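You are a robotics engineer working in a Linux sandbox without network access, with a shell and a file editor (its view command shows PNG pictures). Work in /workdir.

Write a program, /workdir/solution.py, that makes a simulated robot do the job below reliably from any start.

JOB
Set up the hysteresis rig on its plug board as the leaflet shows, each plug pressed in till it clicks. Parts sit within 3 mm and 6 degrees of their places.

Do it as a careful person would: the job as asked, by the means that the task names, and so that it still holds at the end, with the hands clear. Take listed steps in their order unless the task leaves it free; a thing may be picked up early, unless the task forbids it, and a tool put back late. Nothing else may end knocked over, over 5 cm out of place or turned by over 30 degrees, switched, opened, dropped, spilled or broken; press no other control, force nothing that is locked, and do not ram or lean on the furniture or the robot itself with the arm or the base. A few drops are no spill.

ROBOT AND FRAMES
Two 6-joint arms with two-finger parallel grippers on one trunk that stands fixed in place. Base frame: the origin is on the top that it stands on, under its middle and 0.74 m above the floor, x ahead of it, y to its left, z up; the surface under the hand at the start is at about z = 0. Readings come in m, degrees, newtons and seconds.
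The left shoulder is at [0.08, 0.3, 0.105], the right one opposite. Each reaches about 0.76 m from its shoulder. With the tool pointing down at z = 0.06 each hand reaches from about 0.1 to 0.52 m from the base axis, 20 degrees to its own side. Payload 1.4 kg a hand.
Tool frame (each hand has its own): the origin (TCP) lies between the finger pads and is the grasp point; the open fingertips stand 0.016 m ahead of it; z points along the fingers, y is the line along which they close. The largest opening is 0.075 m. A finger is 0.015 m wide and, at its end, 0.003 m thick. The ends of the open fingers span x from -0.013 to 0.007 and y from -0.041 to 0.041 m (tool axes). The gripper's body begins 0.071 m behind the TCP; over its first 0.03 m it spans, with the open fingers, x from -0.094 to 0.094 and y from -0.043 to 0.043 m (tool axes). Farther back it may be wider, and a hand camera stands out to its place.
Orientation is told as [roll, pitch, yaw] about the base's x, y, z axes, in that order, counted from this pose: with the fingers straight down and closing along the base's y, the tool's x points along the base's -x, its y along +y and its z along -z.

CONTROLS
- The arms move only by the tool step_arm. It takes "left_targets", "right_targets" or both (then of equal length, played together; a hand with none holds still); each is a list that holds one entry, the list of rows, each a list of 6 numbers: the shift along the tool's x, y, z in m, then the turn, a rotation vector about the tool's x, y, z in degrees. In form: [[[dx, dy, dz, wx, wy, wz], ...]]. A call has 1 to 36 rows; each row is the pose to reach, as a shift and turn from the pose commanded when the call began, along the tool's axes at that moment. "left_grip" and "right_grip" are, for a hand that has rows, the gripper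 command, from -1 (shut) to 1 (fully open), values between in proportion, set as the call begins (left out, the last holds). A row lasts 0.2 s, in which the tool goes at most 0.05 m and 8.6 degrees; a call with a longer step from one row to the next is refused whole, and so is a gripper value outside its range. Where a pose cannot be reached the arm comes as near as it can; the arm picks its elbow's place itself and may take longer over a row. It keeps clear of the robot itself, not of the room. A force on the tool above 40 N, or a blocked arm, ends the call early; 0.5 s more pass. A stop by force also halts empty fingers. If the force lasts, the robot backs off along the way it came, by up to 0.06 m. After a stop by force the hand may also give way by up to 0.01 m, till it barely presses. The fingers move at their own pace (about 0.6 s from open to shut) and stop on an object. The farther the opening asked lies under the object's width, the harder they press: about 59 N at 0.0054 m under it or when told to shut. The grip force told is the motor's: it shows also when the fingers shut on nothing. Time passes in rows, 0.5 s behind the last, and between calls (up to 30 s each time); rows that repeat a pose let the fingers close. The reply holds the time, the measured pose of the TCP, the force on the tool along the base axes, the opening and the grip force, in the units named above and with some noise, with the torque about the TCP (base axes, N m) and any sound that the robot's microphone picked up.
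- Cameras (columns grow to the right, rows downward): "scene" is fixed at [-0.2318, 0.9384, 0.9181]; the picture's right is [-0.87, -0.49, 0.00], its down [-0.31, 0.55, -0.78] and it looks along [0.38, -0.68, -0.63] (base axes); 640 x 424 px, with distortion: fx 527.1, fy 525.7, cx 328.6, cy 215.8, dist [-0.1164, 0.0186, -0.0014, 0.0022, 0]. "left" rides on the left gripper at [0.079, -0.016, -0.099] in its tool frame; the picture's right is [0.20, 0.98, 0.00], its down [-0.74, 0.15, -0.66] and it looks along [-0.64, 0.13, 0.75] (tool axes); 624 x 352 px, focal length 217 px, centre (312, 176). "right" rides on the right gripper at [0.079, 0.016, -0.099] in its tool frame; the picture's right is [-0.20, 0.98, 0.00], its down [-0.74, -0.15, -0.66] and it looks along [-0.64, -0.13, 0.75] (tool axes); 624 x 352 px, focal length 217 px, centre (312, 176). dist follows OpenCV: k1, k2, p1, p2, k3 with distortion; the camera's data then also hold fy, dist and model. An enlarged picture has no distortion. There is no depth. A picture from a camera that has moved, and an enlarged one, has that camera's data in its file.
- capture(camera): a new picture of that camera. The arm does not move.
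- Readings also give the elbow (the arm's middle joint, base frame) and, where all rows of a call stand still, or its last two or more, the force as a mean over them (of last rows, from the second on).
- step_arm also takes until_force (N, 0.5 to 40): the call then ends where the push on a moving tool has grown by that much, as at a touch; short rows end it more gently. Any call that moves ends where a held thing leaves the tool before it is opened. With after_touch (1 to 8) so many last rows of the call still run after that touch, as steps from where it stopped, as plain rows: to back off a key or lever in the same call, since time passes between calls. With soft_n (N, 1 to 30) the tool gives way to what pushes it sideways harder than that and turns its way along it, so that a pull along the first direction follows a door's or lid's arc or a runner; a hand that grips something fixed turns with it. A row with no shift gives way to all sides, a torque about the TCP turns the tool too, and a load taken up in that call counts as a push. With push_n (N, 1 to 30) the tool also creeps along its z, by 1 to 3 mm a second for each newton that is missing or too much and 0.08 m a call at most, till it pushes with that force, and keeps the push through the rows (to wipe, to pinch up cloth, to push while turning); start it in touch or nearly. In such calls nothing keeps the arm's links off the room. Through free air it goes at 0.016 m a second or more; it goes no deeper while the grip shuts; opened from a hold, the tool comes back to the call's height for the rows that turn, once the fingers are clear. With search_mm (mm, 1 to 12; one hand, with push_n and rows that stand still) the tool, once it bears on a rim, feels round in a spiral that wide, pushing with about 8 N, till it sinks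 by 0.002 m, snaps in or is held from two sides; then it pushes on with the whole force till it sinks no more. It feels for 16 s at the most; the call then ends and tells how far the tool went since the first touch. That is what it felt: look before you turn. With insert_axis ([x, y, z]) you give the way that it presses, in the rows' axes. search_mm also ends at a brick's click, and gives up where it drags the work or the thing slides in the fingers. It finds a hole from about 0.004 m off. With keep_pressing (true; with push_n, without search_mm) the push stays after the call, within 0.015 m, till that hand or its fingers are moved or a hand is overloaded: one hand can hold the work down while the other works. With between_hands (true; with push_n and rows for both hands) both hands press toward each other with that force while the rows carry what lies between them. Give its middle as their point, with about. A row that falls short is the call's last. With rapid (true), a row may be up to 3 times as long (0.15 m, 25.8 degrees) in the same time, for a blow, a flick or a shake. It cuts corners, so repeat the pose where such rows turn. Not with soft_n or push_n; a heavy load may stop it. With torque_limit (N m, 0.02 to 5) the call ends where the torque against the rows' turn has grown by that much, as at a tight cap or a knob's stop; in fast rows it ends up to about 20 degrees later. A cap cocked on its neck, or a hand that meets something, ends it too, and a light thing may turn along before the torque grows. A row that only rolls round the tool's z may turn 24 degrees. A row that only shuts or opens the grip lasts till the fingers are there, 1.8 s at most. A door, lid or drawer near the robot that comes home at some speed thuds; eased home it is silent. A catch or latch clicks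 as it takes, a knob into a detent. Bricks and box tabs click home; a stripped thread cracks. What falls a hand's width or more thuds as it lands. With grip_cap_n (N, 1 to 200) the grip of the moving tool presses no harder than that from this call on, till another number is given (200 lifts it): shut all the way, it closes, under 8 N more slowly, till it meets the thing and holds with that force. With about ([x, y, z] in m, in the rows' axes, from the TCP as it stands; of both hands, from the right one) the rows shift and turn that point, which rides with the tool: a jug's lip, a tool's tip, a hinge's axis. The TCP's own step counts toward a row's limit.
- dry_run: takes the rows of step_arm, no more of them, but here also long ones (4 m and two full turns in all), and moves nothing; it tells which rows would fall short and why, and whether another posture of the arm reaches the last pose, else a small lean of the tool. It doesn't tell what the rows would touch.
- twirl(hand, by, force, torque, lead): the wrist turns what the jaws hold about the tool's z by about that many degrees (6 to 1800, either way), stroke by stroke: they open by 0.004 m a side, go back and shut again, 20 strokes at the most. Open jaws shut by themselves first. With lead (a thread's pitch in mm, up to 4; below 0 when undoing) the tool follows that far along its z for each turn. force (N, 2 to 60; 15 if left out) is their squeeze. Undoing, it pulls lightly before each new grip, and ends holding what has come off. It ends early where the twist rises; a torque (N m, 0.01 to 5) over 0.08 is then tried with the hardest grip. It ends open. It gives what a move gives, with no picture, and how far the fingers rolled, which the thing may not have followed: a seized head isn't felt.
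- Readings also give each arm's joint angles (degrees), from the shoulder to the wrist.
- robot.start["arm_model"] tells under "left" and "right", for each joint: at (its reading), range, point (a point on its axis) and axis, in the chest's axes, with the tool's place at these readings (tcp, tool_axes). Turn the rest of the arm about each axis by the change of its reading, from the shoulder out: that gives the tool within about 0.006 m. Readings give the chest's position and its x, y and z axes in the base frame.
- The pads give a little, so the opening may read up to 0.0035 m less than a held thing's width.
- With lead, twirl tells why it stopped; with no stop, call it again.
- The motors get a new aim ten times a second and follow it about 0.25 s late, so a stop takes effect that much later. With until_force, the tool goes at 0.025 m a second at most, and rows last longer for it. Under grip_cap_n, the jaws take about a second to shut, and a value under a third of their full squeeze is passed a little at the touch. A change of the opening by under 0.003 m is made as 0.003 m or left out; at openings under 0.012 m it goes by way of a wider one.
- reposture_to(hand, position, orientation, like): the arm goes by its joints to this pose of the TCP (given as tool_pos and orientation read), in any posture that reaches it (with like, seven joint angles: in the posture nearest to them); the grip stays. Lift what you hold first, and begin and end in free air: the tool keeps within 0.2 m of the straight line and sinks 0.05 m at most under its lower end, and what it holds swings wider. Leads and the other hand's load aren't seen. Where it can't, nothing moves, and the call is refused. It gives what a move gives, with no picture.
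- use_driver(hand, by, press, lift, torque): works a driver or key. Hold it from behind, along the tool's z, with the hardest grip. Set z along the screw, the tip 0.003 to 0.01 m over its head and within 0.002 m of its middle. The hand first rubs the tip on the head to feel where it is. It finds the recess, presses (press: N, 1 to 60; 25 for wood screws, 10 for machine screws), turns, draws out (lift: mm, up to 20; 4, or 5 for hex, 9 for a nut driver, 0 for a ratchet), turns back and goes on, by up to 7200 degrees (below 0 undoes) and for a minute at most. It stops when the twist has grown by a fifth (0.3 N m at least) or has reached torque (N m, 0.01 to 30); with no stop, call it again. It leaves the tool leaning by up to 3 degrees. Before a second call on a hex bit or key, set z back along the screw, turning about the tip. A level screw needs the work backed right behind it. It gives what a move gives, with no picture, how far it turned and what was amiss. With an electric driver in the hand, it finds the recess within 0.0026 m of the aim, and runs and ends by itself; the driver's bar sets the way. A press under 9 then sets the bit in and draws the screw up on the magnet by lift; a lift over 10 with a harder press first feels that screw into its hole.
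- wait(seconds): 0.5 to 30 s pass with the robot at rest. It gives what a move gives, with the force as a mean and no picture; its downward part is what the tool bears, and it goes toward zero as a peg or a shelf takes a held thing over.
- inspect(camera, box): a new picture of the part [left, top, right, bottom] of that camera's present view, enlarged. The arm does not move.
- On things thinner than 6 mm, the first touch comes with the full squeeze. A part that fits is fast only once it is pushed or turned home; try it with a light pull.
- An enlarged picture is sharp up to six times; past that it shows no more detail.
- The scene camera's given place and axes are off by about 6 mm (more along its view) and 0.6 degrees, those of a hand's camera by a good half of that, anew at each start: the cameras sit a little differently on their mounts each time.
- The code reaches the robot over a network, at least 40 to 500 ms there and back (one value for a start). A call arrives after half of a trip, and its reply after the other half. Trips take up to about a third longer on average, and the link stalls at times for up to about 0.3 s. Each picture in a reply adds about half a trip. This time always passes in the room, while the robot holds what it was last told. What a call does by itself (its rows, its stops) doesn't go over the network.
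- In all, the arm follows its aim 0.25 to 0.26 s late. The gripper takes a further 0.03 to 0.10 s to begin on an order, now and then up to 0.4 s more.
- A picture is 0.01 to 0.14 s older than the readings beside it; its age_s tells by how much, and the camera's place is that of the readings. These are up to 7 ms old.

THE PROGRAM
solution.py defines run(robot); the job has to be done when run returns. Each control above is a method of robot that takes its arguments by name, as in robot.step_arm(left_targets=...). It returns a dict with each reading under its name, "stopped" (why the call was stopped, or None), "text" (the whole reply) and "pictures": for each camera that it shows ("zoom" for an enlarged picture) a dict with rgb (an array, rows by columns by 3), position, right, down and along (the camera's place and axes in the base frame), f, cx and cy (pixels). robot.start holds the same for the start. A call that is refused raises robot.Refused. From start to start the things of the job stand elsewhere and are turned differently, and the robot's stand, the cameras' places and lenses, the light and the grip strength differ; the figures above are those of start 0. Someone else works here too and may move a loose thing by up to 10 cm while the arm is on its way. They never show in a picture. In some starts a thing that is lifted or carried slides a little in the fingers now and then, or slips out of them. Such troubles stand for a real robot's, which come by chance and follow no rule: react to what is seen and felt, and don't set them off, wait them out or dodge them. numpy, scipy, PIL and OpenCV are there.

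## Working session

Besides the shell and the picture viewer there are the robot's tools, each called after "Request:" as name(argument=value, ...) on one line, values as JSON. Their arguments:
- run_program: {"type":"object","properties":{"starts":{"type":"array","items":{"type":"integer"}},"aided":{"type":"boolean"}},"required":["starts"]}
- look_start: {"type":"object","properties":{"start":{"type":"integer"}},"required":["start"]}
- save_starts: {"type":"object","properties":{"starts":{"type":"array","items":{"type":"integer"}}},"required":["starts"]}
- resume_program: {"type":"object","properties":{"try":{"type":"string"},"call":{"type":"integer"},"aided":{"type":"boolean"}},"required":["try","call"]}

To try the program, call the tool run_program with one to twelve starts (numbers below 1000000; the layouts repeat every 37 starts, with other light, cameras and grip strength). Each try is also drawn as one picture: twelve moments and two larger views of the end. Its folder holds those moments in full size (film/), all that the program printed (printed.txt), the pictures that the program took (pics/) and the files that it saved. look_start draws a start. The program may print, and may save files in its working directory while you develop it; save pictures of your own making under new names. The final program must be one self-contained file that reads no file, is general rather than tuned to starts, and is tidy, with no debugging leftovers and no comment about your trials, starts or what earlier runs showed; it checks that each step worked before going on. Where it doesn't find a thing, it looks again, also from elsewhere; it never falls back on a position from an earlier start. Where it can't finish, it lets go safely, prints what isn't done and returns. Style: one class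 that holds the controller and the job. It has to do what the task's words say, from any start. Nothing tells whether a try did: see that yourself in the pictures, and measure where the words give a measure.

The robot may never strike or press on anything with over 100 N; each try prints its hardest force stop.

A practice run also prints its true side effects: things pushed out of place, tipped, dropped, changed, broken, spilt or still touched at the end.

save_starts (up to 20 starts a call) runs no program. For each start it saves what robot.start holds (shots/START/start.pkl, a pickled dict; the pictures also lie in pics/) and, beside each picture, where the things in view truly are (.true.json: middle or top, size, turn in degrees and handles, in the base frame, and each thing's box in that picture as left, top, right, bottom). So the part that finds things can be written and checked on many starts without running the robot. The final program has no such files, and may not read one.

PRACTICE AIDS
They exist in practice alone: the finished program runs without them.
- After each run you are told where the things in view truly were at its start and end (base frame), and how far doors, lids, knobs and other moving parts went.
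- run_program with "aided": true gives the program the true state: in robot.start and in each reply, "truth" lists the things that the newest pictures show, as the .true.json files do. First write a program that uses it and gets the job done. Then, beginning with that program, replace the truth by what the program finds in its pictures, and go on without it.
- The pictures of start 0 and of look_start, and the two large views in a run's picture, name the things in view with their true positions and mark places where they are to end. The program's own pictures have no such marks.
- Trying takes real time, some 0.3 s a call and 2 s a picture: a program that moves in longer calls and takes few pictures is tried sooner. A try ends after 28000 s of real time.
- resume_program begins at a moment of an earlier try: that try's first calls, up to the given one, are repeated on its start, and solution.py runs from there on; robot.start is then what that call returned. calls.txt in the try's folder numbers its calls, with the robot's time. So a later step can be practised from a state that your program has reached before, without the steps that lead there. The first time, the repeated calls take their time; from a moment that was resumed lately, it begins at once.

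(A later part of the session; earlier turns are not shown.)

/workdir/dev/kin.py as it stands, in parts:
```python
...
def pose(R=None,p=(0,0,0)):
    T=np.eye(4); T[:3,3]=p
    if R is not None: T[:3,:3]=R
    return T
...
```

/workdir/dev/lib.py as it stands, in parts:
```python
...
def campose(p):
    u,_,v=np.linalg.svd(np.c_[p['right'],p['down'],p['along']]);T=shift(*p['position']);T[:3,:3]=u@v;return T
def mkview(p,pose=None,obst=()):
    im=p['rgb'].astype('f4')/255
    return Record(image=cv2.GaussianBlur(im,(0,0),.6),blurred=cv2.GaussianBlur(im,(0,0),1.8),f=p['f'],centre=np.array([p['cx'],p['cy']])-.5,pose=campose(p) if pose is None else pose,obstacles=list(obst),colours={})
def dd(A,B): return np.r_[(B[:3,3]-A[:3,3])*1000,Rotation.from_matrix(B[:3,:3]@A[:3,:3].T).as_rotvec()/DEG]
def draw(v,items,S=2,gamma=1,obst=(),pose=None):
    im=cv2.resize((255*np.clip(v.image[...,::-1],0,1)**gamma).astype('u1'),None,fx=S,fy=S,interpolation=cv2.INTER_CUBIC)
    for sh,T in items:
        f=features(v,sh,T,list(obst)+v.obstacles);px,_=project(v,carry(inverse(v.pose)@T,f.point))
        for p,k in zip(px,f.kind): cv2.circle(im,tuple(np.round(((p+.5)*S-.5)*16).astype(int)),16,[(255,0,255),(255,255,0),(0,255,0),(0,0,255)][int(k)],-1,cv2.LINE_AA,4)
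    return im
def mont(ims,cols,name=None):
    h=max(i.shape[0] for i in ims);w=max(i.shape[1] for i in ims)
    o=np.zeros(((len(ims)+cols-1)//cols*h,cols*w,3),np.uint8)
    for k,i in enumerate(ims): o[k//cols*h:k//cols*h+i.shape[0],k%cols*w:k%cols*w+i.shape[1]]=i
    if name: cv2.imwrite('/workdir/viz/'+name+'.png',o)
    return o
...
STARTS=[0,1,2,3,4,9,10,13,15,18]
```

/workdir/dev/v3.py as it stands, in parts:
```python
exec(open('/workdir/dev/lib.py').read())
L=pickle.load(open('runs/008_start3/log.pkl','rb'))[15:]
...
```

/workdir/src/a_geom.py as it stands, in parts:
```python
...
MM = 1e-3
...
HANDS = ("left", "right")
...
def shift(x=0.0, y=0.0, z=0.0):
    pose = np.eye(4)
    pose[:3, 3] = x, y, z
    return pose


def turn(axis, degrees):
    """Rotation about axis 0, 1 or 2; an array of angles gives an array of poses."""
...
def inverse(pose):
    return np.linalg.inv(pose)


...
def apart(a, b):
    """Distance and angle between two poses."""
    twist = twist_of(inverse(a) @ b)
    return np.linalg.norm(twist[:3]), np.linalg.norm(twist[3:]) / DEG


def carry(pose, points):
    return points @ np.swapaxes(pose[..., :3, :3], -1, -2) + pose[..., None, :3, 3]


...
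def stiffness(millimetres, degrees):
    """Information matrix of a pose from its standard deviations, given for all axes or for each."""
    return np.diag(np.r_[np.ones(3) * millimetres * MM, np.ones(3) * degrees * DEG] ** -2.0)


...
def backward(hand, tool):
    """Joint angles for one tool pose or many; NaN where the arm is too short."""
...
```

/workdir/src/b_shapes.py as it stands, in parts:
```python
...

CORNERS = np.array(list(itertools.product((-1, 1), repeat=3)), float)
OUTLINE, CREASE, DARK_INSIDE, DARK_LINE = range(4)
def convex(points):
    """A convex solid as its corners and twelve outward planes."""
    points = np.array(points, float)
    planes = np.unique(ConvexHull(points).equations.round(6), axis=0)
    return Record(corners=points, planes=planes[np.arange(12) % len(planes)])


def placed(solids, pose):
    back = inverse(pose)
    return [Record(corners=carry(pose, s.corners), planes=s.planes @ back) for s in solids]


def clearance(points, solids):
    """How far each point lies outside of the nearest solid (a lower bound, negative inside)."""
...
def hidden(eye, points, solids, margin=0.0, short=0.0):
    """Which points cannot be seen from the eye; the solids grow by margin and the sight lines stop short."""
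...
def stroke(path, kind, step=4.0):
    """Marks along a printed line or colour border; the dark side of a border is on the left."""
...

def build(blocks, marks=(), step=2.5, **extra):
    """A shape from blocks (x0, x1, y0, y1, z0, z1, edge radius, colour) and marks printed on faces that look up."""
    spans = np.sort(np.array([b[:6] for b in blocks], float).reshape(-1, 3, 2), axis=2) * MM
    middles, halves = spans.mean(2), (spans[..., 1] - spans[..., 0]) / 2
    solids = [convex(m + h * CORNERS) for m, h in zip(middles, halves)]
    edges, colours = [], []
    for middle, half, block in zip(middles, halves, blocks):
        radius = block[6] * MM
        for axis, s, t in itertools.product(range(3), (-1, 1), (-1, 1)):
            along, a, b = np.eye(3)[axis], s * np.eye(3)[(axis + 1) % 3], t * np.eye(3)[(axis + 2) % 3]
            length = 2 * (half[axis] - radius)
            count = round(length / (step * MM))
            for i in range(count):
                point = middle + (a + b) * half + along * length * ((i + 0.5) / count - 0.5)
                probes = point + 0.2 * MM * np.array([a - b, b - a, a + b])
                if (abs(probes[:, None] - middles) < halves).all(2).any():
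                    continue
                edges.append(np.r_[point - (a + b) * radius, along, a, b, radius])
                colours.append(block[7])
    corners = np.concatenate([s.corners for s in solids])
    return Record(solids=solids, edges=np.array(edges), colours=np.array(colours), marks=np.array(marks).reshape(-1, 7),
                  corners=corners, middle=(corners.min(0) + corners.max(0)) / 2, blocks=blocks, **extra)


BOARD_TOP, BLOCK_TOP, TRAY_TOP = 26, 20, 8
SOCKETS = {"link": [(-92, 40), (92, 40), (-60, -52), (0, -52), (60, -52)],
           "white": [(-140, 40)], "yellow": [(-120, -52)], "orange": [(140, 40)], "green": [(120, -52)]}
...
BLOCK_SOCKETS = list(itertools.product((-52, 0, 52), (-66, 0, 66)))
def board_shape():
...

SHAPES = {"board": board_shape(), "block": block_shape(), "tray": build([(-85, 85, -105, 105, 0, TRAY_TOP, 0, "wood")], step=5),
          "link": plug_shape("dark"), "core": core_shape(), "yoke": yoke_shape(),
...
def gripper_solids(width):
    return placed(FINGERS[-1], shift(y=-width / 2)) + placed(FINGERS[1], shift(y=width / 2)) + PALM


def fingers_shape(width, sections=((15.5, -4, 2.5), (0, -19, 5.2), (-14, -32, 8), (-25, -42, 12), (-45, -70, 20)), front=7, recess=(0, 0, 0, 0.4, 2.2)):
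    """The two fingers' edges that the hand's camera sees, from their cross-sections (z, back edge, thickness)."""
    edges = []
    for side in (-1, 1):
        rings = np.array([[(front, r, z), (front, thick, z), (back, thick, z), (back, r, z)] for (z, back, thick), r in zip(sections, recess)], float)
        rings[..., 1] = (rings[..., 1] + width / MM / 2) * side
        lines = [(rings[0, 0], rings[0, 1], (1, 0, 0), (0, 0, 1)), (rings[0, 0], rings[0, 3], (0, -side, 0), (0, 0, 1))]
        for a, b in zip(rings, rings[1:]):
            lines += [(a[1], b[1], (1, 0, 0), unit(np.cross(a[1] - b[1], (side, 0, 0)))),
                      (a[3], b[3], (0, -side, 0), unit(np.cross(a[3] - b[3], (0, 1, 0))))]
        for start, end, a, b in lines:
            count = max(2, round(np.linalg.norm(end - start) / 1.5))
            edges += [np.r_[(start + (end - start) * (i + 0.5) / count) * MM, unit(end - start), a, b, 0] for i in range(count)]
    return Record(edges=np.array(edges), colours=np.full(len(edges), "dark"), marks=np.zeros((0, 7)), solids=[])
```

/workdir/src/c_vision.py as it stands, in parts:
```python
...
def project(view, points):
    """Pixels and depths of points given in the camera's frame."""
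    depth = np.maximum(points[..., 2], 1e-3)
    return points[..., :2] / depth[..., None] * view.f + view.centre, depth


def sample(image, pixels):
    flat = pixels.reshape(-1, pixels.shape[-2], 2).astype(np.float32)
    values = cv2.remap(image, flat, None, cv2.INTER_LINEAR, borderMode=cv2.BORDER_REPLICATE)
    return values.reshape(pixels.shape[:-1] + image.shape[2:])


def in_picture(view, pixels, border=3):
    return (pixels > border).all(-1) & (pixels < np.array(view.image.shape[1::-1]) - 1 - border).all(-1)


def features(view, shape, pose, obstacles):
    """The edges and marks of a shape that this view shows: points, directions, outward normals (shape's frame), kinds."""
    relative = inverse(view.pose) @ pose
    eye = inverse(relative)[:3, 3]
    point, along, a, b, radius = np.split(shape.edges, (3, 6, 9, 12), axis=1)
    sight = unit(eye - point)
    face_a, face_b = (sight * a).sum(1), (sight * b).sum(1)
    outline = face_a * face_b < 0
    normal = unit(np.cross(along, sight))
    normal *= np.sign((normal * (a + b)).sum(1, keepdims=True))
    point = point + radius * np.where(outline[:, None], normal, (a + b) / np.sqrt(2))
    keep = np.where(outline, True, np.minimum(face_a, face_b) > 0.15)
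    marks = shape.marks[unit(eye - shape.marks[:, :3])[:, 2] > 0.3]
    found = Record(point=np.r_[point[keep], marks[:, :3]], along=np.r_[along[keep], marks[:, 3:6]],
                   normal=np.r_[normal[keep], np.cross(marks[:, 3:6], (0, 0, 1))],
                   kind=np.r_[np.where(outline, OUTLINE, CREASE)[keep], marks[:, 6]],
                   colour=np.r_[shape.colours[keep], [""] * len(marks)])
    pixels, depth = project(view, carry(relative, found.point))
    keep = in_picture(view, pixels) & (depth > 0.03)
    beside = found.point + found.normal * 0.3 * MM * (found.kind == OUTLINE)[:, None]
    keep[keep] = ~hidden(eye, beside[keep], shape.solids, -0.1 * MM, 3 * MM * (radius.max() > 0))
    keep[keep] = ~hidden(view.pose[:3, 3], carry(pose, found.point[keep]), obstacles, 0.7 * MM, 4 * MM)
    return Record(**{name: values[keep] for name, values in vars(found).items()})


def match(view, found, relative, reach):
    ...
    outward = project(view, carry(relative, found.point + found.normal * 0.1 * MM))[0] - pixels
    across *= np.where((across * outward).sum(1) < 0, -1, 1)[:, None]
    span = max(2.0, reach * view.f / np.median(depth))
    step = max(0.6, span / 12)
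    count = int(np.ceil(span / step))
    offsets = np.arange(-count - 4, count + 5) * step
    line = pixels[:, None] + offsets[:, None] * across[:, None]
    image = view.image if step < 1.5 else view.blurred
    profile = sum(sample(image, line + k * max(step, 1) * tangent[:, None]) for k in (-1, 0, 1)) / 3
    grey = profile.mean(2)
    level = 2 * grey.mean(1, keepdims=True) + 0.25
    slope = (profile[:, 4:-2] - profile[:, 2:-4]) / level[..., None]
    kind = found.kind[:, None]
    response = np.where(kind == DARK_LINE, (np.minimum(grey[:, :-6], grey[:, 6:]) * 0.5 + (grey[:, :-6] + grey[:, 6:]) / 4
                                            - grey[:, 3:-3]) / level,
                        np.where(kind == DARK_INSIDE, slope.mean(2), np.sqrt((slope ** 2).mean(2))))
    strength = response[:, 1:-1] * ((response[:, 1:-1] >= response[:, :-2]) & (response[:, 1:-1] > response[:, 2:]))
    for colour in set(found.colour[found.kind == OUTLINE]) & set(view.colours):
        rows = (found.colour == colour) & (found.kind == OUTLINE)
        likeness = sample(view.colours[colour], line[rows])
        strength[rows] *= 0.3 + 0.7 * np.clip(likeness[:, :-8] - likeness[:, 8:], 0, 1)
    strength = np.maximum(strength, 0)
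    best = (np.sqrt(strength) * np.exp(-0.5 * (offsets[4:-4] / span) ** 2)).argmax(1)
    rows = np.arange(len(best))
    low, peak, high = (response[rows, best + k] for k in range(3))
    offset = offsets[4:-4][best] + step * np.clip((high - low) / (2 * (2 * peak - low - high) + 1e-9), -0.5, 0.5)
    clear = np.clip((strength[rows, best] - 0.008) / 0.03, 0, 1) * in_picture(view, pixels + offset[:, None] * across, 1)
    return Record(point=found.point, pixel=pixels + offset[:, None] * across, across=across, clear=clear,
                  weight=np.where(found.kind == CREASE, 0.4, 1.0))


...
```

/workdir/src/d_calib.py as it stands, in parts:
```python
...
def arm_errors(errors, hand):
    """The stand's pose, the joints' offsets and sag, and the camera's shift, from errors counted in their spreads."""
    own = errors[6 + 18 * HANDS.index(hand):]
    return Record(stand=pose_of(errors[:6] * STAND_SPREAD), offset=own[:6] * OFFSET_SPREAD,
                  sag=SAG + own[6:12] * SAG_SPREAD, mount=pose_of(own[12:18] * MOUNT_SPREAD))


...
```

View /workdir/viz/a.png

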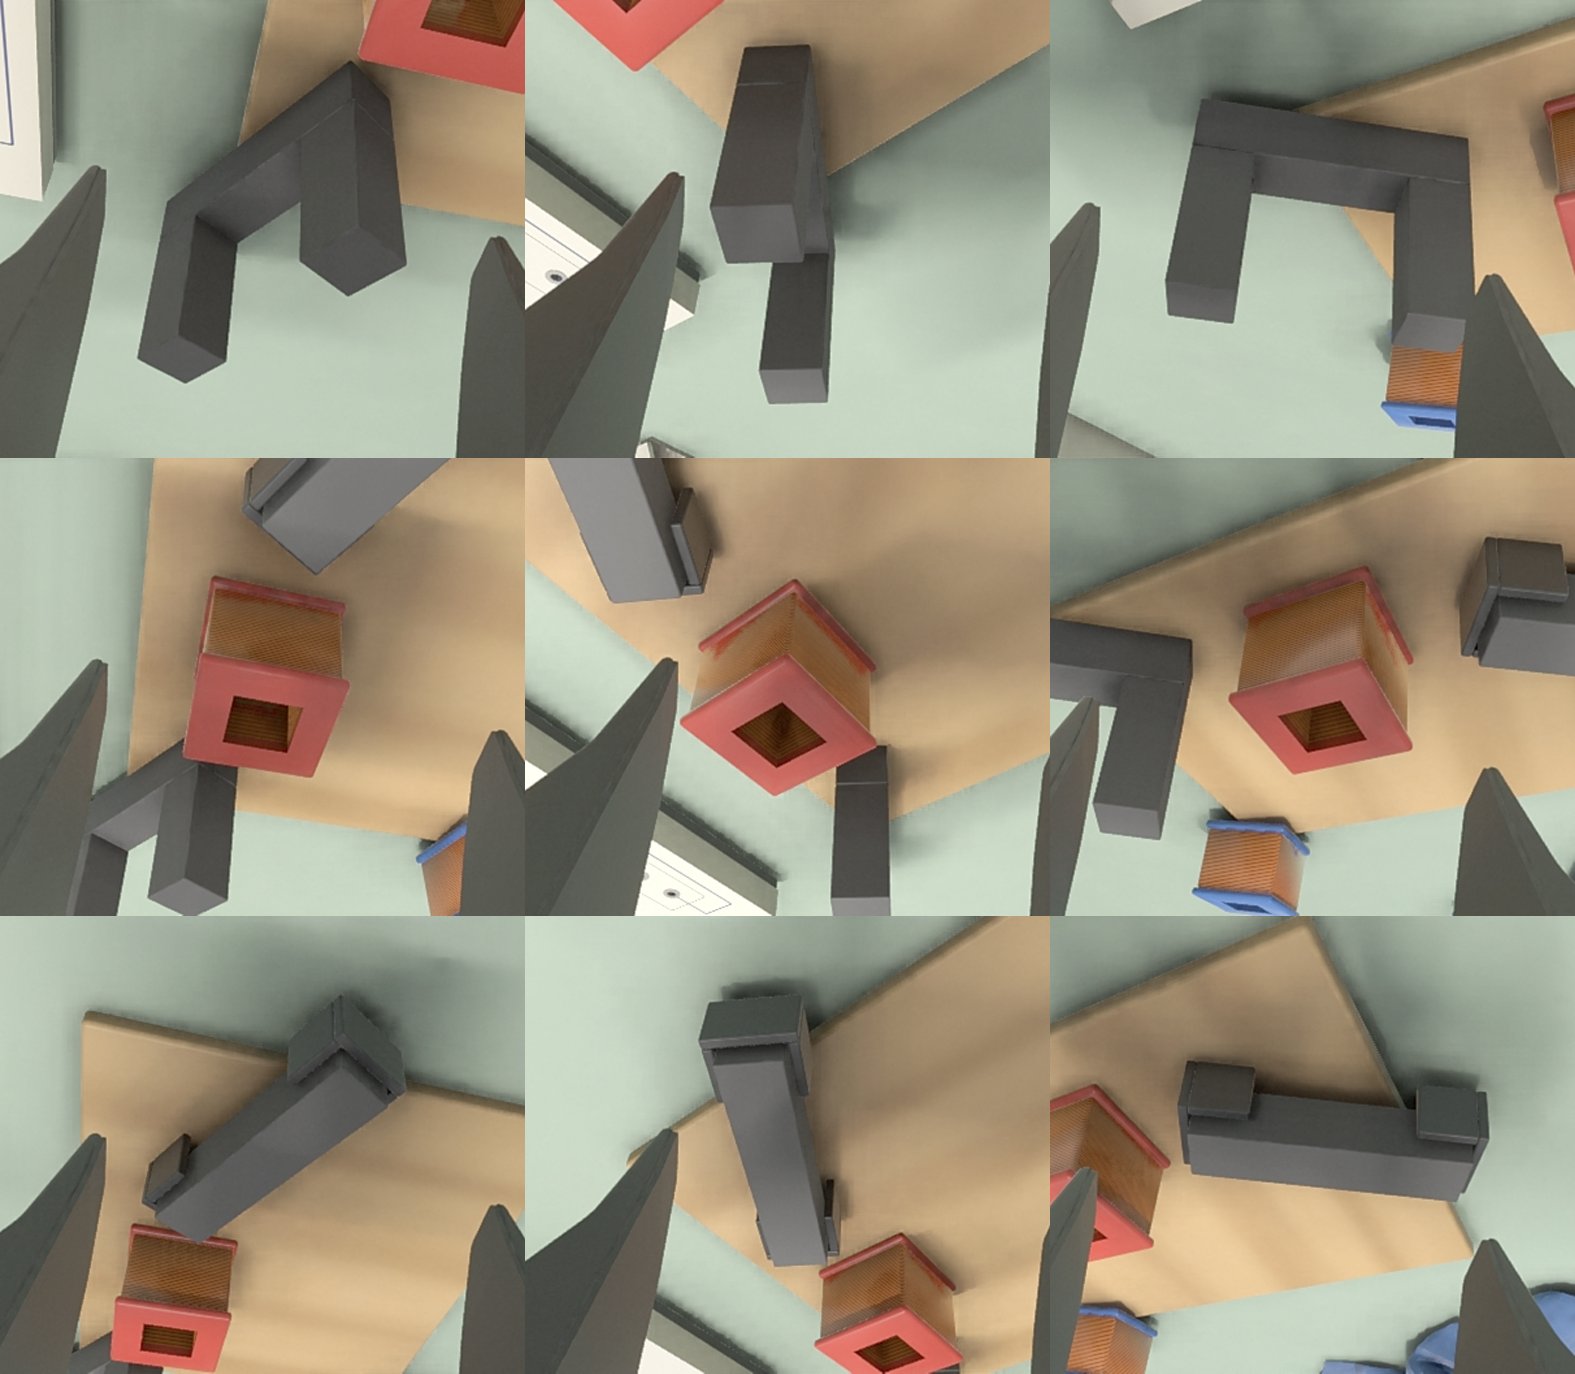

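```bash
cd /workdir; python - <<'EOF'
s=open('src/c_vision.py').read()
head='''# ---------------------------------------------------------------- pictures and colours

TABLE_COLOUR = np.array([0.86, 1.0, 0.945])
# Tones are redness, yellowness and brightness, once the camera's colour cast is taken out.
PALETTE = {"table": [(-0.14, -0.02, 0.78), (-0.14, -0.02, 0.55), (-0.15, 0, 0.36)],
           "white": [(0, 0.01, 1), (0, 0, 0.75), (0.01, 0.02, 0.56), (0.07, 0.13, 0.55)],
           "dark": [(-0.01, -0.03, 0.15), (-0.03, -0.06, 0.38), (0.1, 0.2, 0.16), (-0.09, 0, 0.2), (0.04, 0.08, 0.27)],
           "wood": [(0.17, 0.36, 0.85), (0.17, 0.36, 0.6), (0.16, 0.33, 0.4)],
           "yellow": [(0.1, 0.6, 0.85), (0.14, 0.9, 0.8), (0.2, 1.3, 0.6), (0.12, 0.8, 0.45), (0.22, 1.1, 0.45)],
           "orange": [(0.45, 0.55, 0.9), (0.58, 0.8, 0.85), (0.67, 1, 0.6), (0.56, 0.75, 0.5)],
           "green": [(-0.4, 0.05, 0.7), (-0.65, 0.1, 0.5), (-0.45, 0.27, 0.3), (-0.4, 0.1, 0.35)],
           "red": [(0.6, 0.28, 0.85), (0.85, 0.47, 0.75), (1, 0.6, 0.55), (0.72, 0.42, 0.4)],
           "blue": [(-0.22, -0.45, 0.8), (-0.4, -0.75, 0.75), (-0.3, -0.6, 0.35)],
           "copper": [(0.36, 0.52, 0.58), (0.4, 0.55, 0.38), (0.42, 0.5, 0.2)]}
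LABEL = {name: index for index, name in enumerate([*PALETTE, "unseen", "metal"])}
TONE_LOW, TONE_STEP, TONE_COUNT = np.array([-1, -1.2, 0]), np.array([0.02, 0.04, 0.04]), (115, 75, 32)


def label_table():
    tones = TONE_LOW + TONE_STEP * (np.moveaxis(np.indices(TONE_COUNT), 0, -1) + 0.5)
    distances = [np.min([(((tones - tone) / (0.06, 0.09, 0.14)) ** 2).sum(-1) for tone in own], 0) for own in PALETTE.values()]
    return np.argmin(distances, 0).astype(np.uint8)


LABEL_TABLE = label_table()


def labelled(rgb, cast):
    colours = cv2.GaussianBlur(rgb.astype(np.float32), (0, 0), 1.0) / cast.astype(np.float32)
    colours *= 0.8 / max(np.percentile(colours[::4, ::4].max(2), 88), 120)
    red, green, blue = np.moveaxis(np.log(colours + 0.04), 2, 0)
    tones = red - green, (red + green) / 2 - blue, colours.max(2)
    return LABEL_TABLE[tuple(np.clip((tone - low) / step, 0, count - 1).astype(int)
                             for tone, low, step, count in zip(tones, TONE_LOW, TONE_STEP, TONE_COUNT))]


def colour_cast(views):
    """The camera's cast, from the commonest greenish colour where the table is."""
    spots = np.mgrid[0.1:0.5:0.01, -0.5:0.5:0.01, 0:1].reshape(3, -1).T
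    colours = []
    for view in views:
        pixels, depth = project(view, carry(inverse(view.pose), spots))
        colours.append(sample(view.blurred, pixels[None])[0, in_picture(view, pixels) & (depth > 0.1)])
    colours = np.concatenate(colours) + 1.0
    ratios = (colours / colours[:, 1:2])[colours[:, 1] > 100]
    ratios = ratios[(abs(ratios - TABLE_COLOUR) < 0.13).all(1)]
    trials = ratios[::len(ratios) // 200 + 1]
    near = abs(ratios - trials[:, None]).max(2) < 0.02
    return ratios[near[near.sum(1).argmax()]].mean(0) / TABLE_COLOUR


def paint(view, solids, margin):
    """Marks the pixels that these solids cover as unseen."""
    mask = np.zeros_like(view.labels)
    for solid in solids:
        pixels, depth = project(view, carry(inverse(view.pose), solid.corners))
        if depth.min() > 0.02:
            cv2.fillConvexPoly(mask, cv2.convexHull(pixels.round().astype(np.int32)), 1)
    size = 2 * round(margin * view.f / 0.12) + 1
    view.labels[cv2.dilate(mask, np.ones((size, size), np.uint8)) > 0] = LABEL["unseen"]


def labels_at(view, pixels):
    height, width = view.labels.shape
    column, row = np.moveaxis(np.clip(pixels, -1, 9999).round().astype(int), -1, 0)
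    inside = (column >= 0) & (column < width) & (row >= 0) & (row < height)
    return np.where(inside, view.labels[row % height, column % width], LABEL["unseen"])


'''
s=head+s
s=s.replace("profile = sum(sample(image, line + k * max(step, 1) * tangent[:, None]) for k in (-1, 0, 1)) / 3",
 "profile = sum(sample(image, line + k * max(step, 1) * tangent[:, None]) / 765 for k in (-1, 0, 1))")
old=s[s.index("    for colour in set(found.colour"):s.index("    rows = np.arange(len(best))")]
new='''    strength = np.maximum(strength, 0)
    alike = labels_at(view, line) == found.colour[:, None]
    plain = (found.kind != OUTLINE)[:, None] | (found.colour == LABEL["metal"])[:, None]
    inside, outside = alike[:, :-8] | plain, alike[:, 8:] & ~plain
    preference = np.where(inside, np.where(outside, 0.4, 1), 0.15)
    best = (np.sqrt(strength * preference) * np.exp(-0.5 * (offsets[4:-4] / span) ** 2)).argmax(1)
'''
s=s.replace(old,new)
s=s.replace('colour=np.r_[shape.colours[keep], [""] * len(marks)])','colour=np.r_[shape.colours[keep], np.zeros(len(marks), int)])')
open('src/c_vision.py','w').write(s)
# palette must precede shapes
s=open('src/c_vision.py').read()
i=s.index('TABLE_COLOUR =');j=s.index('TONE_LOW,')
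pal=s[i:j];s=s[:i]+s[j:]
open('src/c_vision.py','w').write(s)
b=open('src/b_shapes.py').read()
b=b.replace("CORNERS = np","%sCORNERS = np"%pal,1).replace("colours.append(block[7])","colours.append(LABEL[block[7]])").replace('np.full(len(edges), "dark")','np.full(len(edges), LABEL["dark"])')
b=b.replace('''    """A convex solid as its corners and twelve outward planes."""
    points = np.array(points, float)
    planes = np.unique(ConvexHull(points).equations.round(6), axis=0)
    return Record(corners=points, planes=planes[np.arange(12) % len(planes)])''','''    """A convex solid as its corners and outward planes."""
    points = np.array(points, float)
    return Record(corners=points, planes=np.unique(ConvexHull(points).equations.round(6), axis=0))''')
b=b.replace('''    return Record(solids=solids, edges''','''    return Record(solids=solids, edges''')
b=b.replace('''SHAPES = {"board": board_shape(),''','''def leaflet_shape():
    lines = [[(x, -145, 0), (x, 118, 0)] for x in (-103, -2, 100)] + [[(-203, y, 0), (200, y, 0)] for y in (-13.5, 118.5)]
    return build([(-212, 212, -152.5, 152.5, -4, 0, 0, "white")], sum((stroke(line, DARK_LINE, 12) for line in lines), []), step=8)


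SHAPES = {"board": board_shape(), "leaflet": leaflet_shape(),''')
open('src/b_shapes.py','w').write(b)
l=open('dev/lib.py').read()
old=l[l.index('def mkview'):l.index('def dd')]
l=l.replace(old,'''def mkview(p,pose=None,obst=(),cast=np.ones(3)):
    im=p['rgb']
    return Record(image=cv2.GaussianBlur(im,(0,0),.6),blurred=cv2.GaussianBlur(im,(0,0),1.8),f=p['f'],centre=np.array([p['cx'],p['cy']])-.5,pose=campose(p) if pose is None else pose,obstacles=list(obst),labels=labelled(im,cast))
LC=np.array([(170,190,150),(255,255,255),(0,0,0),(110,160,200),(0,230,240),(0,120,255),(0,160,0),(0,0,220),(230,40,0),(20,60,110),(120,0,120)],np.uint8)
''').replace("np.clip(v.image[...,::-1],0,1)","(v.image[...,::-1]/255.)")
open('dev/lib.py','w').write(l)
EOF
cat > dev/t8.py <<'EOF'
exec(open('/workdir/dev/lib.py').read())
def load(s,cal=True):
    d=pickle.load(open(f'runs/010_start{s}/log.pkl','rb'));c=pickle.load(open(f'data/cal{s}.pkl','rb'));V=[]
    for e,P in zip(d['log'][4:],c['poses']):
        v=mkview(e['pic'],P if cal else None);v.hand=e['h'];v.full=e['box'] is None;a=arm_errors(c['er']*cal,v.hand);v.obstacles=placed(gripper_solids(.019),v.pose@inverse(c['mounts'][v.hand]@a.mount));V.append(v)
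        v.joints=backward(v.hand,campose(e['pic'])@inverse(c['mounts'][v.hand]));v.rgb=e['pic']['rgb']
    c['cast']={h:colour_cast([v for v in V if v.hand==h]) for h in HANDS}
    for v in V: v.labels=labelled(v.rgb,c['cast'][v.hand]);paint(v,v.obstacles,.003)
    return d,c,V
EOF
cat > dev/v4.py <<'EOF'
exec(open('/workdir/dev/t8.py').read())
ims=[]
for s,ks in ((2,(0,36)),(4,(12,37)),(13,(16,51)),(3,(22,45)),(15,(3,39)),(18,(9,52))):
    d,c,V=load(s);print(s,c['cast'])
    for k in ks: ims+=[V[k].image[...,::-1],LC[V[k].labels]]
mont([cv2.resize(i,None,fx=.64,fy=.64,interpolation=cv2.INTER_AREA) for i in ims],4,'a')
EOF
python dev/v4.py
```

```text
2 {'left': array([1.  , 1.  , 0.97]), 'right': array([1.02, 1.  , 0.97])}
4 {'left': array([0.91, 1.  , 1.05]), 'right': array([0.97, 1.  , 1.01])}
13 {'left': array([1.03, 1.  , 0.97]), 'right': array([0.97, 1.  , 1.01])}
3 {'left': array([1.05, 1.  , 0.93]), 'right': array([1.05, 1.  , 0.89])}
15 {'left': array([0.99, 1.  , 0.97]), 'right': array([0.96, 1.  , 1.  ])}
18 {'left': array([1.01, 1.  , 0.98]), 'right': array([1.03, 1.  , 0.97])}
```

View /workdir/viz/a.png

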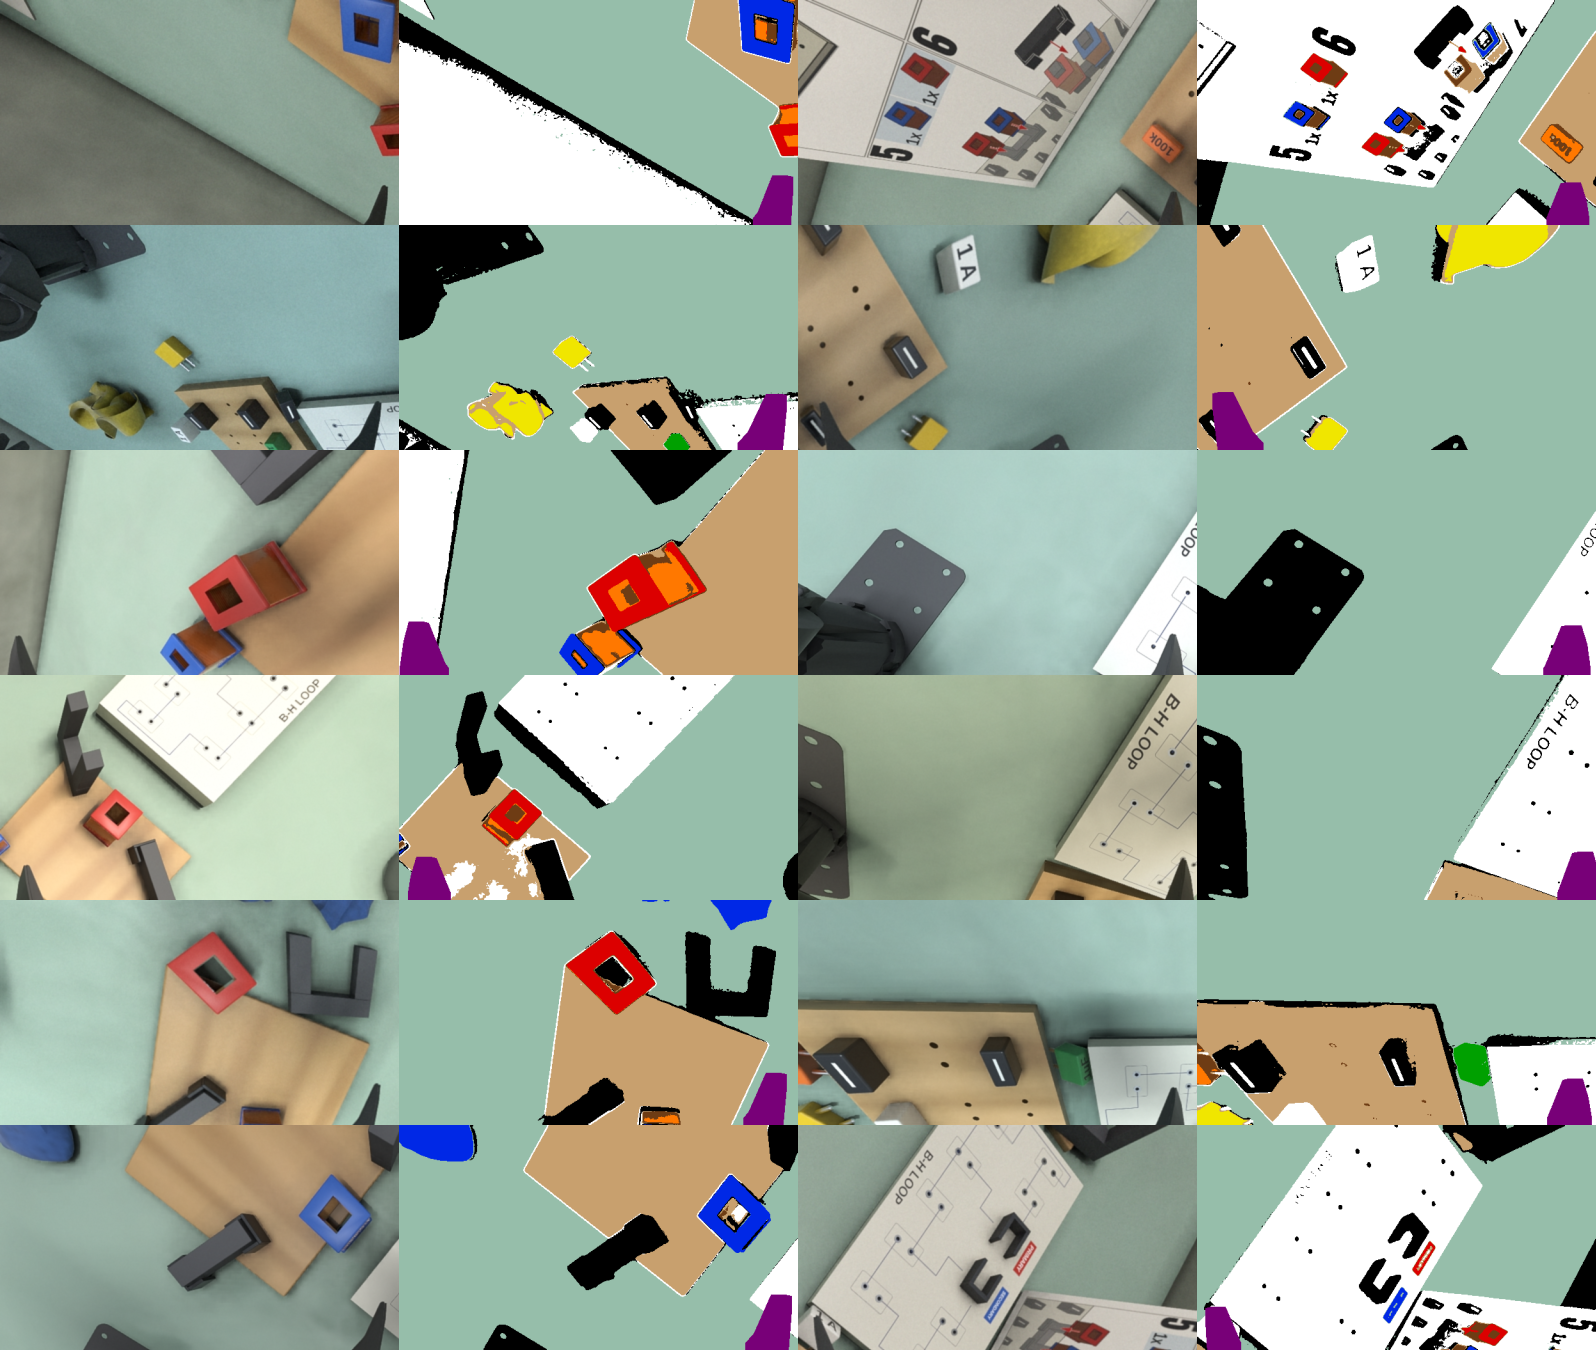

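```bash
cd /workdir; python - <<'EOF'
b=open('src/b_shapes.py').read()
b=b.replace('''"orange": [(0.45, 0.55, 0.9), (0.58, 0.8, 0.85), (0.67, 1, 0.6), (0.56, 0.75, 0.5)],''','''"orange": [(0.45, 0.55, 0.9), (0.58, 0.8, 0.85), (0.67, 1, 0.6), (0.56, 0.75, 0.5), (0.38, 0.53, 0.5), (0.42, 0.5, 0.25)],''')
b=b.replace(''',
           "copper": [(0.36, 0.52, 0.58), (0.4, 0.55, 0.38), (0.42, 0.5, 0.2)]}''','}')
b=b.replace('"wood": [(0.17','"wood": [(0.12, 0.26, 0.92), (0.17').replace('[*PALETTE, "unseen", "metal"]','[*PALETTE, "unseen", "metal", "paper"]').replace('"copper"','"orange"')
old=b[b.index("    corners = np.concatenate([s.corners for s in solids])"):b.index("BOARD_TOP, BLOCK_TOP")]
b=b.replace(old,'''    edges, colours = np.array(edges), np.array(colours)
    corners = np.concatenate([s.corners for s in solids])
    outline = edges[:, :3] + (edges[:, 6:9] + edges[:, 9:12]) * edges[:, 12:]
    body = outline[colours != LABEL["metal"]]
    return Record(solids=solids, edges=edges, colours=colours, marks=np.array(marks).reshape(-1, 7),
                  outline=np.r_[spread_out(outline, 70), corners], body=spread_out(body, 36), half=np.ptp(body, axis=0) / 2,
                  middle=(body.min(0) + body.max(0)) / 2)


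''')
b=b.replace("def build(blocks, marks=(), step=2.5, **extra):",'''def spread_out(points, count):
    """So many of the points, as far from one another as can be."""
    chosen, distance = [], np.linalg.norm(points - points.mean(0), axis=1)
    for _ in range(count):
        chosen.append(points[distance.argmax()])
        distance = np.minimum(distance if len(chosen) > 1 else 9, np.linalg.norm(points - chosen[-1], axis=1))
    return np.array(chosen)


def build(blocks, marks=(), step=2.5):''')
open('src/b_shapes.py','w').write(b)
l=open('dev/lib.py').read().replace("(20,60,110),(120,0,120)","(120,0,120)");open('dev/lib.py','w').write(l)
EOF
cat > src/e_find.py <<'EOF'
# ---------------------------------------------------------------- finding things

CELL = 0.004
LEVELS = (0.009, 0.02, 0.032, 0.044)
FLOOR_PLAN = np.moveaxis(np.mgrid[0.1:0.62:CELL, -0.66:0.66:CELL], 0, -1)
UPRIGHTS = np.array([np.eye(4), turn(1, 180), turn(1, 90), turn(1, -90), turn(0, 90), turn(0, -90)])


def tally(views, points, solids=(), paper=()):
    """How much the views see of each colour at each point; white that may be the paper behind it is kept apart."""
    counts = np.zeros((len(points), len(LABEL)), np.float32)
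    for view in views:
        eye = view.pose[:3, 3]
        pixels, depth = project(view, carry(inverse(view.pose), points))
        label = labels_at(view, pixels)
        seen = np.flatnonzero((label != LABEL["unseen"]) & (depth > 0.05) & (depth < 0.7))
        seen = seen[~hidden(eye, points[seen], solids)]
        white = seen[label[seen] == LABEL["white"]]
        label[white[hidden(eye, 3 * points[white] - 2 * eye, paper, 4 * MM)]] = LABEL["paper"]
        counts[seen, label[seen]] += np.minimum(view.f / depth[seen] / 1200, 1)
    return counts


def slab_guesses(views, name, planes, yaws):
    """The likeliest places of a flat, plain rectangle whose top lies in one of the planes, best first."""
    cell, (half_x, half_y) = 0.007, SHAPES[name].half[:2]
    grid = np.moveaxis(np.mgrid[-0.75:0.75:cell, -0.75:0.75:cell, 0:1], 0, -1)[:, :, 0]
    patch = np.moveaxis(np.mgrid[-40:41, -40:41, 0:1], 0, -1)[:, :, 0] * cell
    guesses = []
    for plane in planes:
        counts = tally(views, carry(plane, grid.reshape(-1, 3)))
        evidence = (counts[:, SHAPES[name].colours[0]] - counts[:, LABEL["table"]]) / (counts.sum(1) + 0.2)
        for yaw in yaws:
            beyond = (abs(carry(turn(2, -yaw), patch)[..., :2]) - (half_x, half_y)).max(2)
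            template = np.where(beyond < 0, 1.0, -1.5 * (beyond < 0.028))
            score = cv2.filter2D(evidence.reshape(grid.shape[:2]), -1, template / (beyond < 0).sum(), borderType=cv2.BORDER_CONSTANT)
            if name == "leaflet":
                score[:, abs(grid[0, :, 1]) > 0.01] = -9
            for i, j in np.argwhere((score == cv2.dilate(score, np.ones((15, 15)))) & (score > 0.2)):
                guesses.append((score[i, j], plane @ shift(*grid[i, j]) @ turn(2, yaw) @ shift(z=-SHAPES[name].solids[0].corners[:, 2].max())))
    kept = []
    for _, pose in sorted(guesses, key=lambda guess: -guess[0]):
        if pose[0, 3] < (0.75 if name == "leaflet" else 0.5) and all(apart(pose, other)[0] > 0.12 for other in kept):
            kept.append(pose)
    return kept


def colour_map(views, solids, paper):
    """For each colour, the share of the views that see it, in every cell of the table at a few heights."""
    points = np.concatenate([np.c_[FLOOR_PLAN.reshape(-1, 2), np.full(FLOOR_PLAN.size // 2, z)] for z in LEVELS])
    counts = tally(views, points, solids, paper)
    total = counts.sum(1, keepdims=True) + 0.25
    shares = counts / total
    shares[:, LABEL["white"]] = counts[:, LABEL["white"]] / (total[:, 0] - 0.8 * counts[:, LABEL["paper"]])
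    return Record(points=points, shares=shares)


def spots(colours, kind, taken):
    """The places where the colours suggest a part of this kind, likeliest first."""
    share = colours.shares[:, SHAPES[kind].colours[0]].copy()
    likely = np.flatnonzero(share > 0.2)
    if len(likely):
        share[likely[clearance(colours.points[likely], taken) < 5 * MM]] = 0
    share = share.reshape(len(LEVELS), *FLOOR_PLAN.shape[:2])
    inner, outer = (9, 27) if kind in ("red", "blue") else (3, 17) if kind in SOCKETS else (5, 41)
    plan = share.max(0)
    score = cv2.blur(plan ** 2, (inner, inner)) - 0.6 * cv2.blur(plan ** 2, (outer, outer))
    found = []
    for i, j in np.argwhere((score == cv2.dilate(score, np.ones((7, 7)))) & (score > 0.14)):
        spot = np.r_[FLOOR_PLAN[i, j], LEVELS[share[:, max(i - 2, 0):i + 3, max(j - 2, 0):j + 3].sum((1, 2)).argmax()]]
        found.append((score[i, j], spot))
    return [spot for _, spot in sorted(found, key=lambda entry: -entry[0])]


def best_views(views, point, solids, count):
    """The sharpest views of a point, each from another side."""
    ranked = []
    for view in views:
        pixel, depth = project(view, carry(inverse(view.pose), point[None]))
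        if (0.06 < depth[0] < 0.7 and in_picture(view, pixel, 0.008 * view.f / depth[0])[0]
                and labels_at(view, pixel)[0] != LABEL["unseen"] and not hidden(view.pose[:3, 3], point[None], solids, 0, 0.012)[0]):
            ranked.append((view.f / depth[0], view))
    chosen = []
    for _, view in sorted(ranked, key=lambda entry: -entry[0]):
        if all(np.linalg.norm(view.pose[:3, 3] - other.pose[:3, 3]) > 0.01 for other in chosen):
            chosen.append(view)
    return chosen[:count]


def ground_height(points, slabs):
    height = np.zeros(points.shape[:-1])
    for name, top in (("tray", TRAY_TOP), ("block", BLOCK_TOP), ("board", BOARD_TOP)):
        if name in slabs:
            height[(abs(carry(inverse(slabs[name]), points)[..., :2]) < SHAPES[name].half[:2]).all(-1)] = top * MM
    return height


def plug_seats(slabs):
    """The poses of plugs pressed into the block's sockets and into the board's."""
    return ([slabs["block"] @ shift(x * MM, y * MM, BLOCK_TOP * MM) for x, y in BLOCK_SOCKETS]
            + [slabs["board"] @ shift(x * MM, y * MM, BOARD_TOP * MM) for x, y in sum(SOCKETS.values(), [])])


def recognise(views, kind, spot, slabs, solids, rng):
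    """The pose near this spot in which a part of this kind explains the pictures best, or None."""
    shape = SHAPES[kind]
    views = best_views(views, spot, solids, 6)
    if len(views) < 2:
        return None
    near = [s for s in solids if clearance(spot[None], [s])[0] < 0.05 or kind not in SOCKETS]
    own = np.isin(np.arange(len(LABEL)), [*set(shape.colours), LABEL["unseen"]])
    distances = []
    for view in views:
        size = 2 * round(0.002 * view.f / np.linalg.norm(view.pose[:3, 3] - spot)) + 1
        inside = cv2.morphologyEx(own[view.labels].astype(np.uint8), cv2.MORPH_CLOSE, np.ones((size, size), np.uint8))
        distances.append(np.pad(cv2.distanceTransform(1 - inside, cv2.DIST_L2, 3)[1:-1, 1:-1], 1))

    def overhang(poses):
        """How far the part would stick out of its colour in the pictures: 0 is not at all, 1 wholly."""
        points, costs = carry(poses, shape.body).reshape(-1, 3), []
        for view, distance in zip(views, distances):
            pixels, depth = project(view, carry(inverse(view.pose), points))
            cost = np.minimum(sample(distance, pixels.reshape(len(poses), -1, 2)).ravel() * depth / view.f / (5 * MM), 1)
            out = np.flatnonzero(cost > 0.1)
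            cost[out[hidden(view.pose[:3, 3], points[out], near)]] = 0.1
            costs.append(cost.reshape(len(poses), -1).mean(1))
        return np.mean(np.sort(costs, axis=0)[:max(2, len(views) - 1)], axis=0)

    def rested(poses):
        points = carry(poses, shape.outline)
        poses[:, 2, 3] += (ground_height(points, slabs) - points[..., 2]).max(1)
        return poses

    def scattered(poses, millimetres, yaw, tilt):
        change = turn(2, rng.normal(0, yaw, len(poses)))
        for axis in (0, 1):
            change = change @ turn(axis, rng.normal(0, tilt, len(poses)) * (rng.random(len(poses)) < 0.5))
        middles = carry(poses, shape.middle[None])[:, 0]
        poses = change @ poses
        poses[:, :3, 3] += middles + rng.normal(0, millimetres * MM, middles.shape) - carry(poses, shape.middle[None])[:, 0]
        return rested(poses)

    def distinct(poses, count):
        kept, outlines = [], []
        for pose in poses[np.argsort(overhang(poses))[:400]]:
            outline = carry(pose, shape.outline)
            if len(kept) < count and all(np.linalg.norm(outline[::4, None] - other, axis=2).min(1).max() > 9 * MM for other in outlines):
                kept.append(pose)
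                outlines.append(outline)
        return np.array(kept)

    starts = shift(*spot) @ turn(2, rng.uniform(0, 360, 2400)) @ UPRIGHTS[rng.integers(0, 6, 2400)] @ shift(*-shape.middle)
    spread = 4 if kind in SOCKETS else 13
    poses = distinct(np.r_[scattered(starts[:1400], spread, 0, 4), scattered(starts[1400:], spread, 0, 30)], 14)
    for size, count in ((1, 10), (0.5, 7)):
        poses = distinct(np.r_[poses, scattered(np.repeat(poses, 60, 0), size * spread * 0.6, size * 12, size * 12)], count)
    poses = list(poses)
    seats = [seat for seat in plug_seats(slabs) if kind in SOCKETS and np.linalg.norm(seat[:2, 3] - spot[:2]) < 0.02]
    if kind in SOCKETS:
        poses += [pose @ shift(z=2 * shape.middle[2]) @ turn(0, 180) for pose in poses[:3]] + seats
    best = None
    for pose in poses:
        found = fit(views, shape, pose, stiffness(4, 8), (4, 2.5, 1.5, 1.2), solids, stiffness(0.7, 0.3))
        points = carry(found.pose, shape.outline)
        gap = np.minimum(clearance(points, solids), points[:, 2]).min()
        found.seated = any(np.linalg.norm(seat[:3, 3] - found.pose[:3, 3]) < 3 * MM and found.pose[2, 2] > 0.99 for seat in seats)
        misfit = 0 if found.seated else min(max(abs(gap) - 1.5 * MM, 0) / (20 * MM), 0.5)
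        found.merit = found.score - overhang(found.pose[None])[0] - misfit
        found.evidence = (found.merit - 0.25) * found.count ** 0.5
        if best is None or found.evidence > best.evidence:
            best = found
    return best


EOF
cat > dev/t10.py <<'EOF'
exec(open('/workdir/dev/t8.py').read())
for s in STARTS:
    d,c,V=load(s,False);F=[v for v in V if v.full];t0=time.time()
    b=slab_guesses(F,'board',[shift(z=.026)],range(0,180,6));w=slab_guesses(F,'block',[shift(z=.014)],range(0,180,6))
    def e(P,n): x=dd(c['slabs'][n],P) if n in c['slabs'] else np.zeros(6);return np.r_[x[:2],(x[5]+90)%180-90].round()
    print(s,len(b),len(w),e(b[0],'board'),[min((e(P,n) for P in w[:2]),key=lambda x:abs(x).sum()) for n in('block','tray')],round(time.time()-t0,1),end=' ')
    d,c,V=load(s);F=[v for v in V if v.full];t0=time.time()
    L=slab_guesses(F,'leaflet',[shift(x,0,0)@turn(2,-90)@turn(0,60)@shift(y=.1525) for x in np.arange(.38,.6,.015)],[0])
    f=fit(F,SHAPES['leaflet'],L[0],stiffness(20,2),(20,12,6,3,2))
    print(L[0][:3,3]*1000,f.pose[:3,3]*1000,dd(L[0],f.pose)[3:],round(f.score,2),round(time.time()-t0,1))
    c['slabs']['leaflet']=f.pose;pickle.dump(c,open(f'data/cal{s}.pkl','wb'))
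EOF
python dev/t10.py
```

```text
0 6 11 [15.  8.  0.] [array([14., 17.,  5.]), array([-3., 11.,  5.])] 0.5 [ 579.25 -209.    137.27] [ 579.99 -211.96  136.14] [ 0.25 -0.79 -0.41] 0.43 1.3
1 7 11 [6. 3. 2.] [array([10.,  5.,  0.]), array([2., 6., 0.])] 0.5 [ 605.75 -349.    131.2 ] [ 603.6  -352.51  135.9 ] [0.51 0.34 0.16] 0.42 1.8
2 11 12 [-7. -1.  4.] [array([  7., -14.,   7.]), array([-20.,  -4.,  -1.])] 0.8 [ 530.75 -251.    131.2 ] [ 532.87 -249.83  134.74] [ 0.71 -0.21 -0.93] 0.38 1.5
3 7 10 [ 4. 13. -1.] [array([ 6., 12.,  1.]), array([-6.,  3., -2.])] 0.5 [ 602.25 -272.    125.14] [ 597.57 -272.91  134.81] [ 0.3   0.15 -3.29] 0.46 1.1
4 5 11 [14.  8.  0.] [array([33., 18.,  8.]), array([4., 3., 5.])] 0.4 [ 564.25 -209.    137.27] [ 571.77 -208.31  134.08] [0.22 0.65 0.56] 0.39 1.0
9 7 11 [21. -6. -1.] [array([16., -3., -7.]), array([ 22.,   4., -10.])] 0.4 [594.25  -6.   137.27] [593.2   -6.03 137.77] [-0.03 -0.84  0.65] 0.54 1.7
10 10 11 [ -8. -16.   1.] [array([-17., -18.,   5.]), array([ -1., -10.,  -0.])] 0.9 [ 605.75 -223.    131.2 ] [ 609.56 -225.    134.91] [ 0.45 -0.05  2.8 ] 0.42 1.6
13 13 13 [10.  1.  1.] [array([20., -3.,  1.]), array([0., 0., 0.])] 0.5 [ 545.75 -279.    131.2 ] [ 547.16 -278.36  135.52] [0.08 0.54 0.03] 0.51 1.1
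15 12 11 [ 7. 18.  1.] [array([18., -8.,  1.]), array([5., 9., 5.])] 0.5 [ 527.25 -202.    125.14] [ 525.87 -203.28  135.15] [ 1.   -0.76  1.36] 0.37 1.2
18 8 11 [ 9.  3. -0.] [array([ 2., 12., -6.]), array([-5.,  1.,  2.])] 0.5 [ 590.75 -139.    131.2 ] [ 586.28 -138.83  136.1 ] [ 0.44 -0.02  2.78] 0.44 1.1
```

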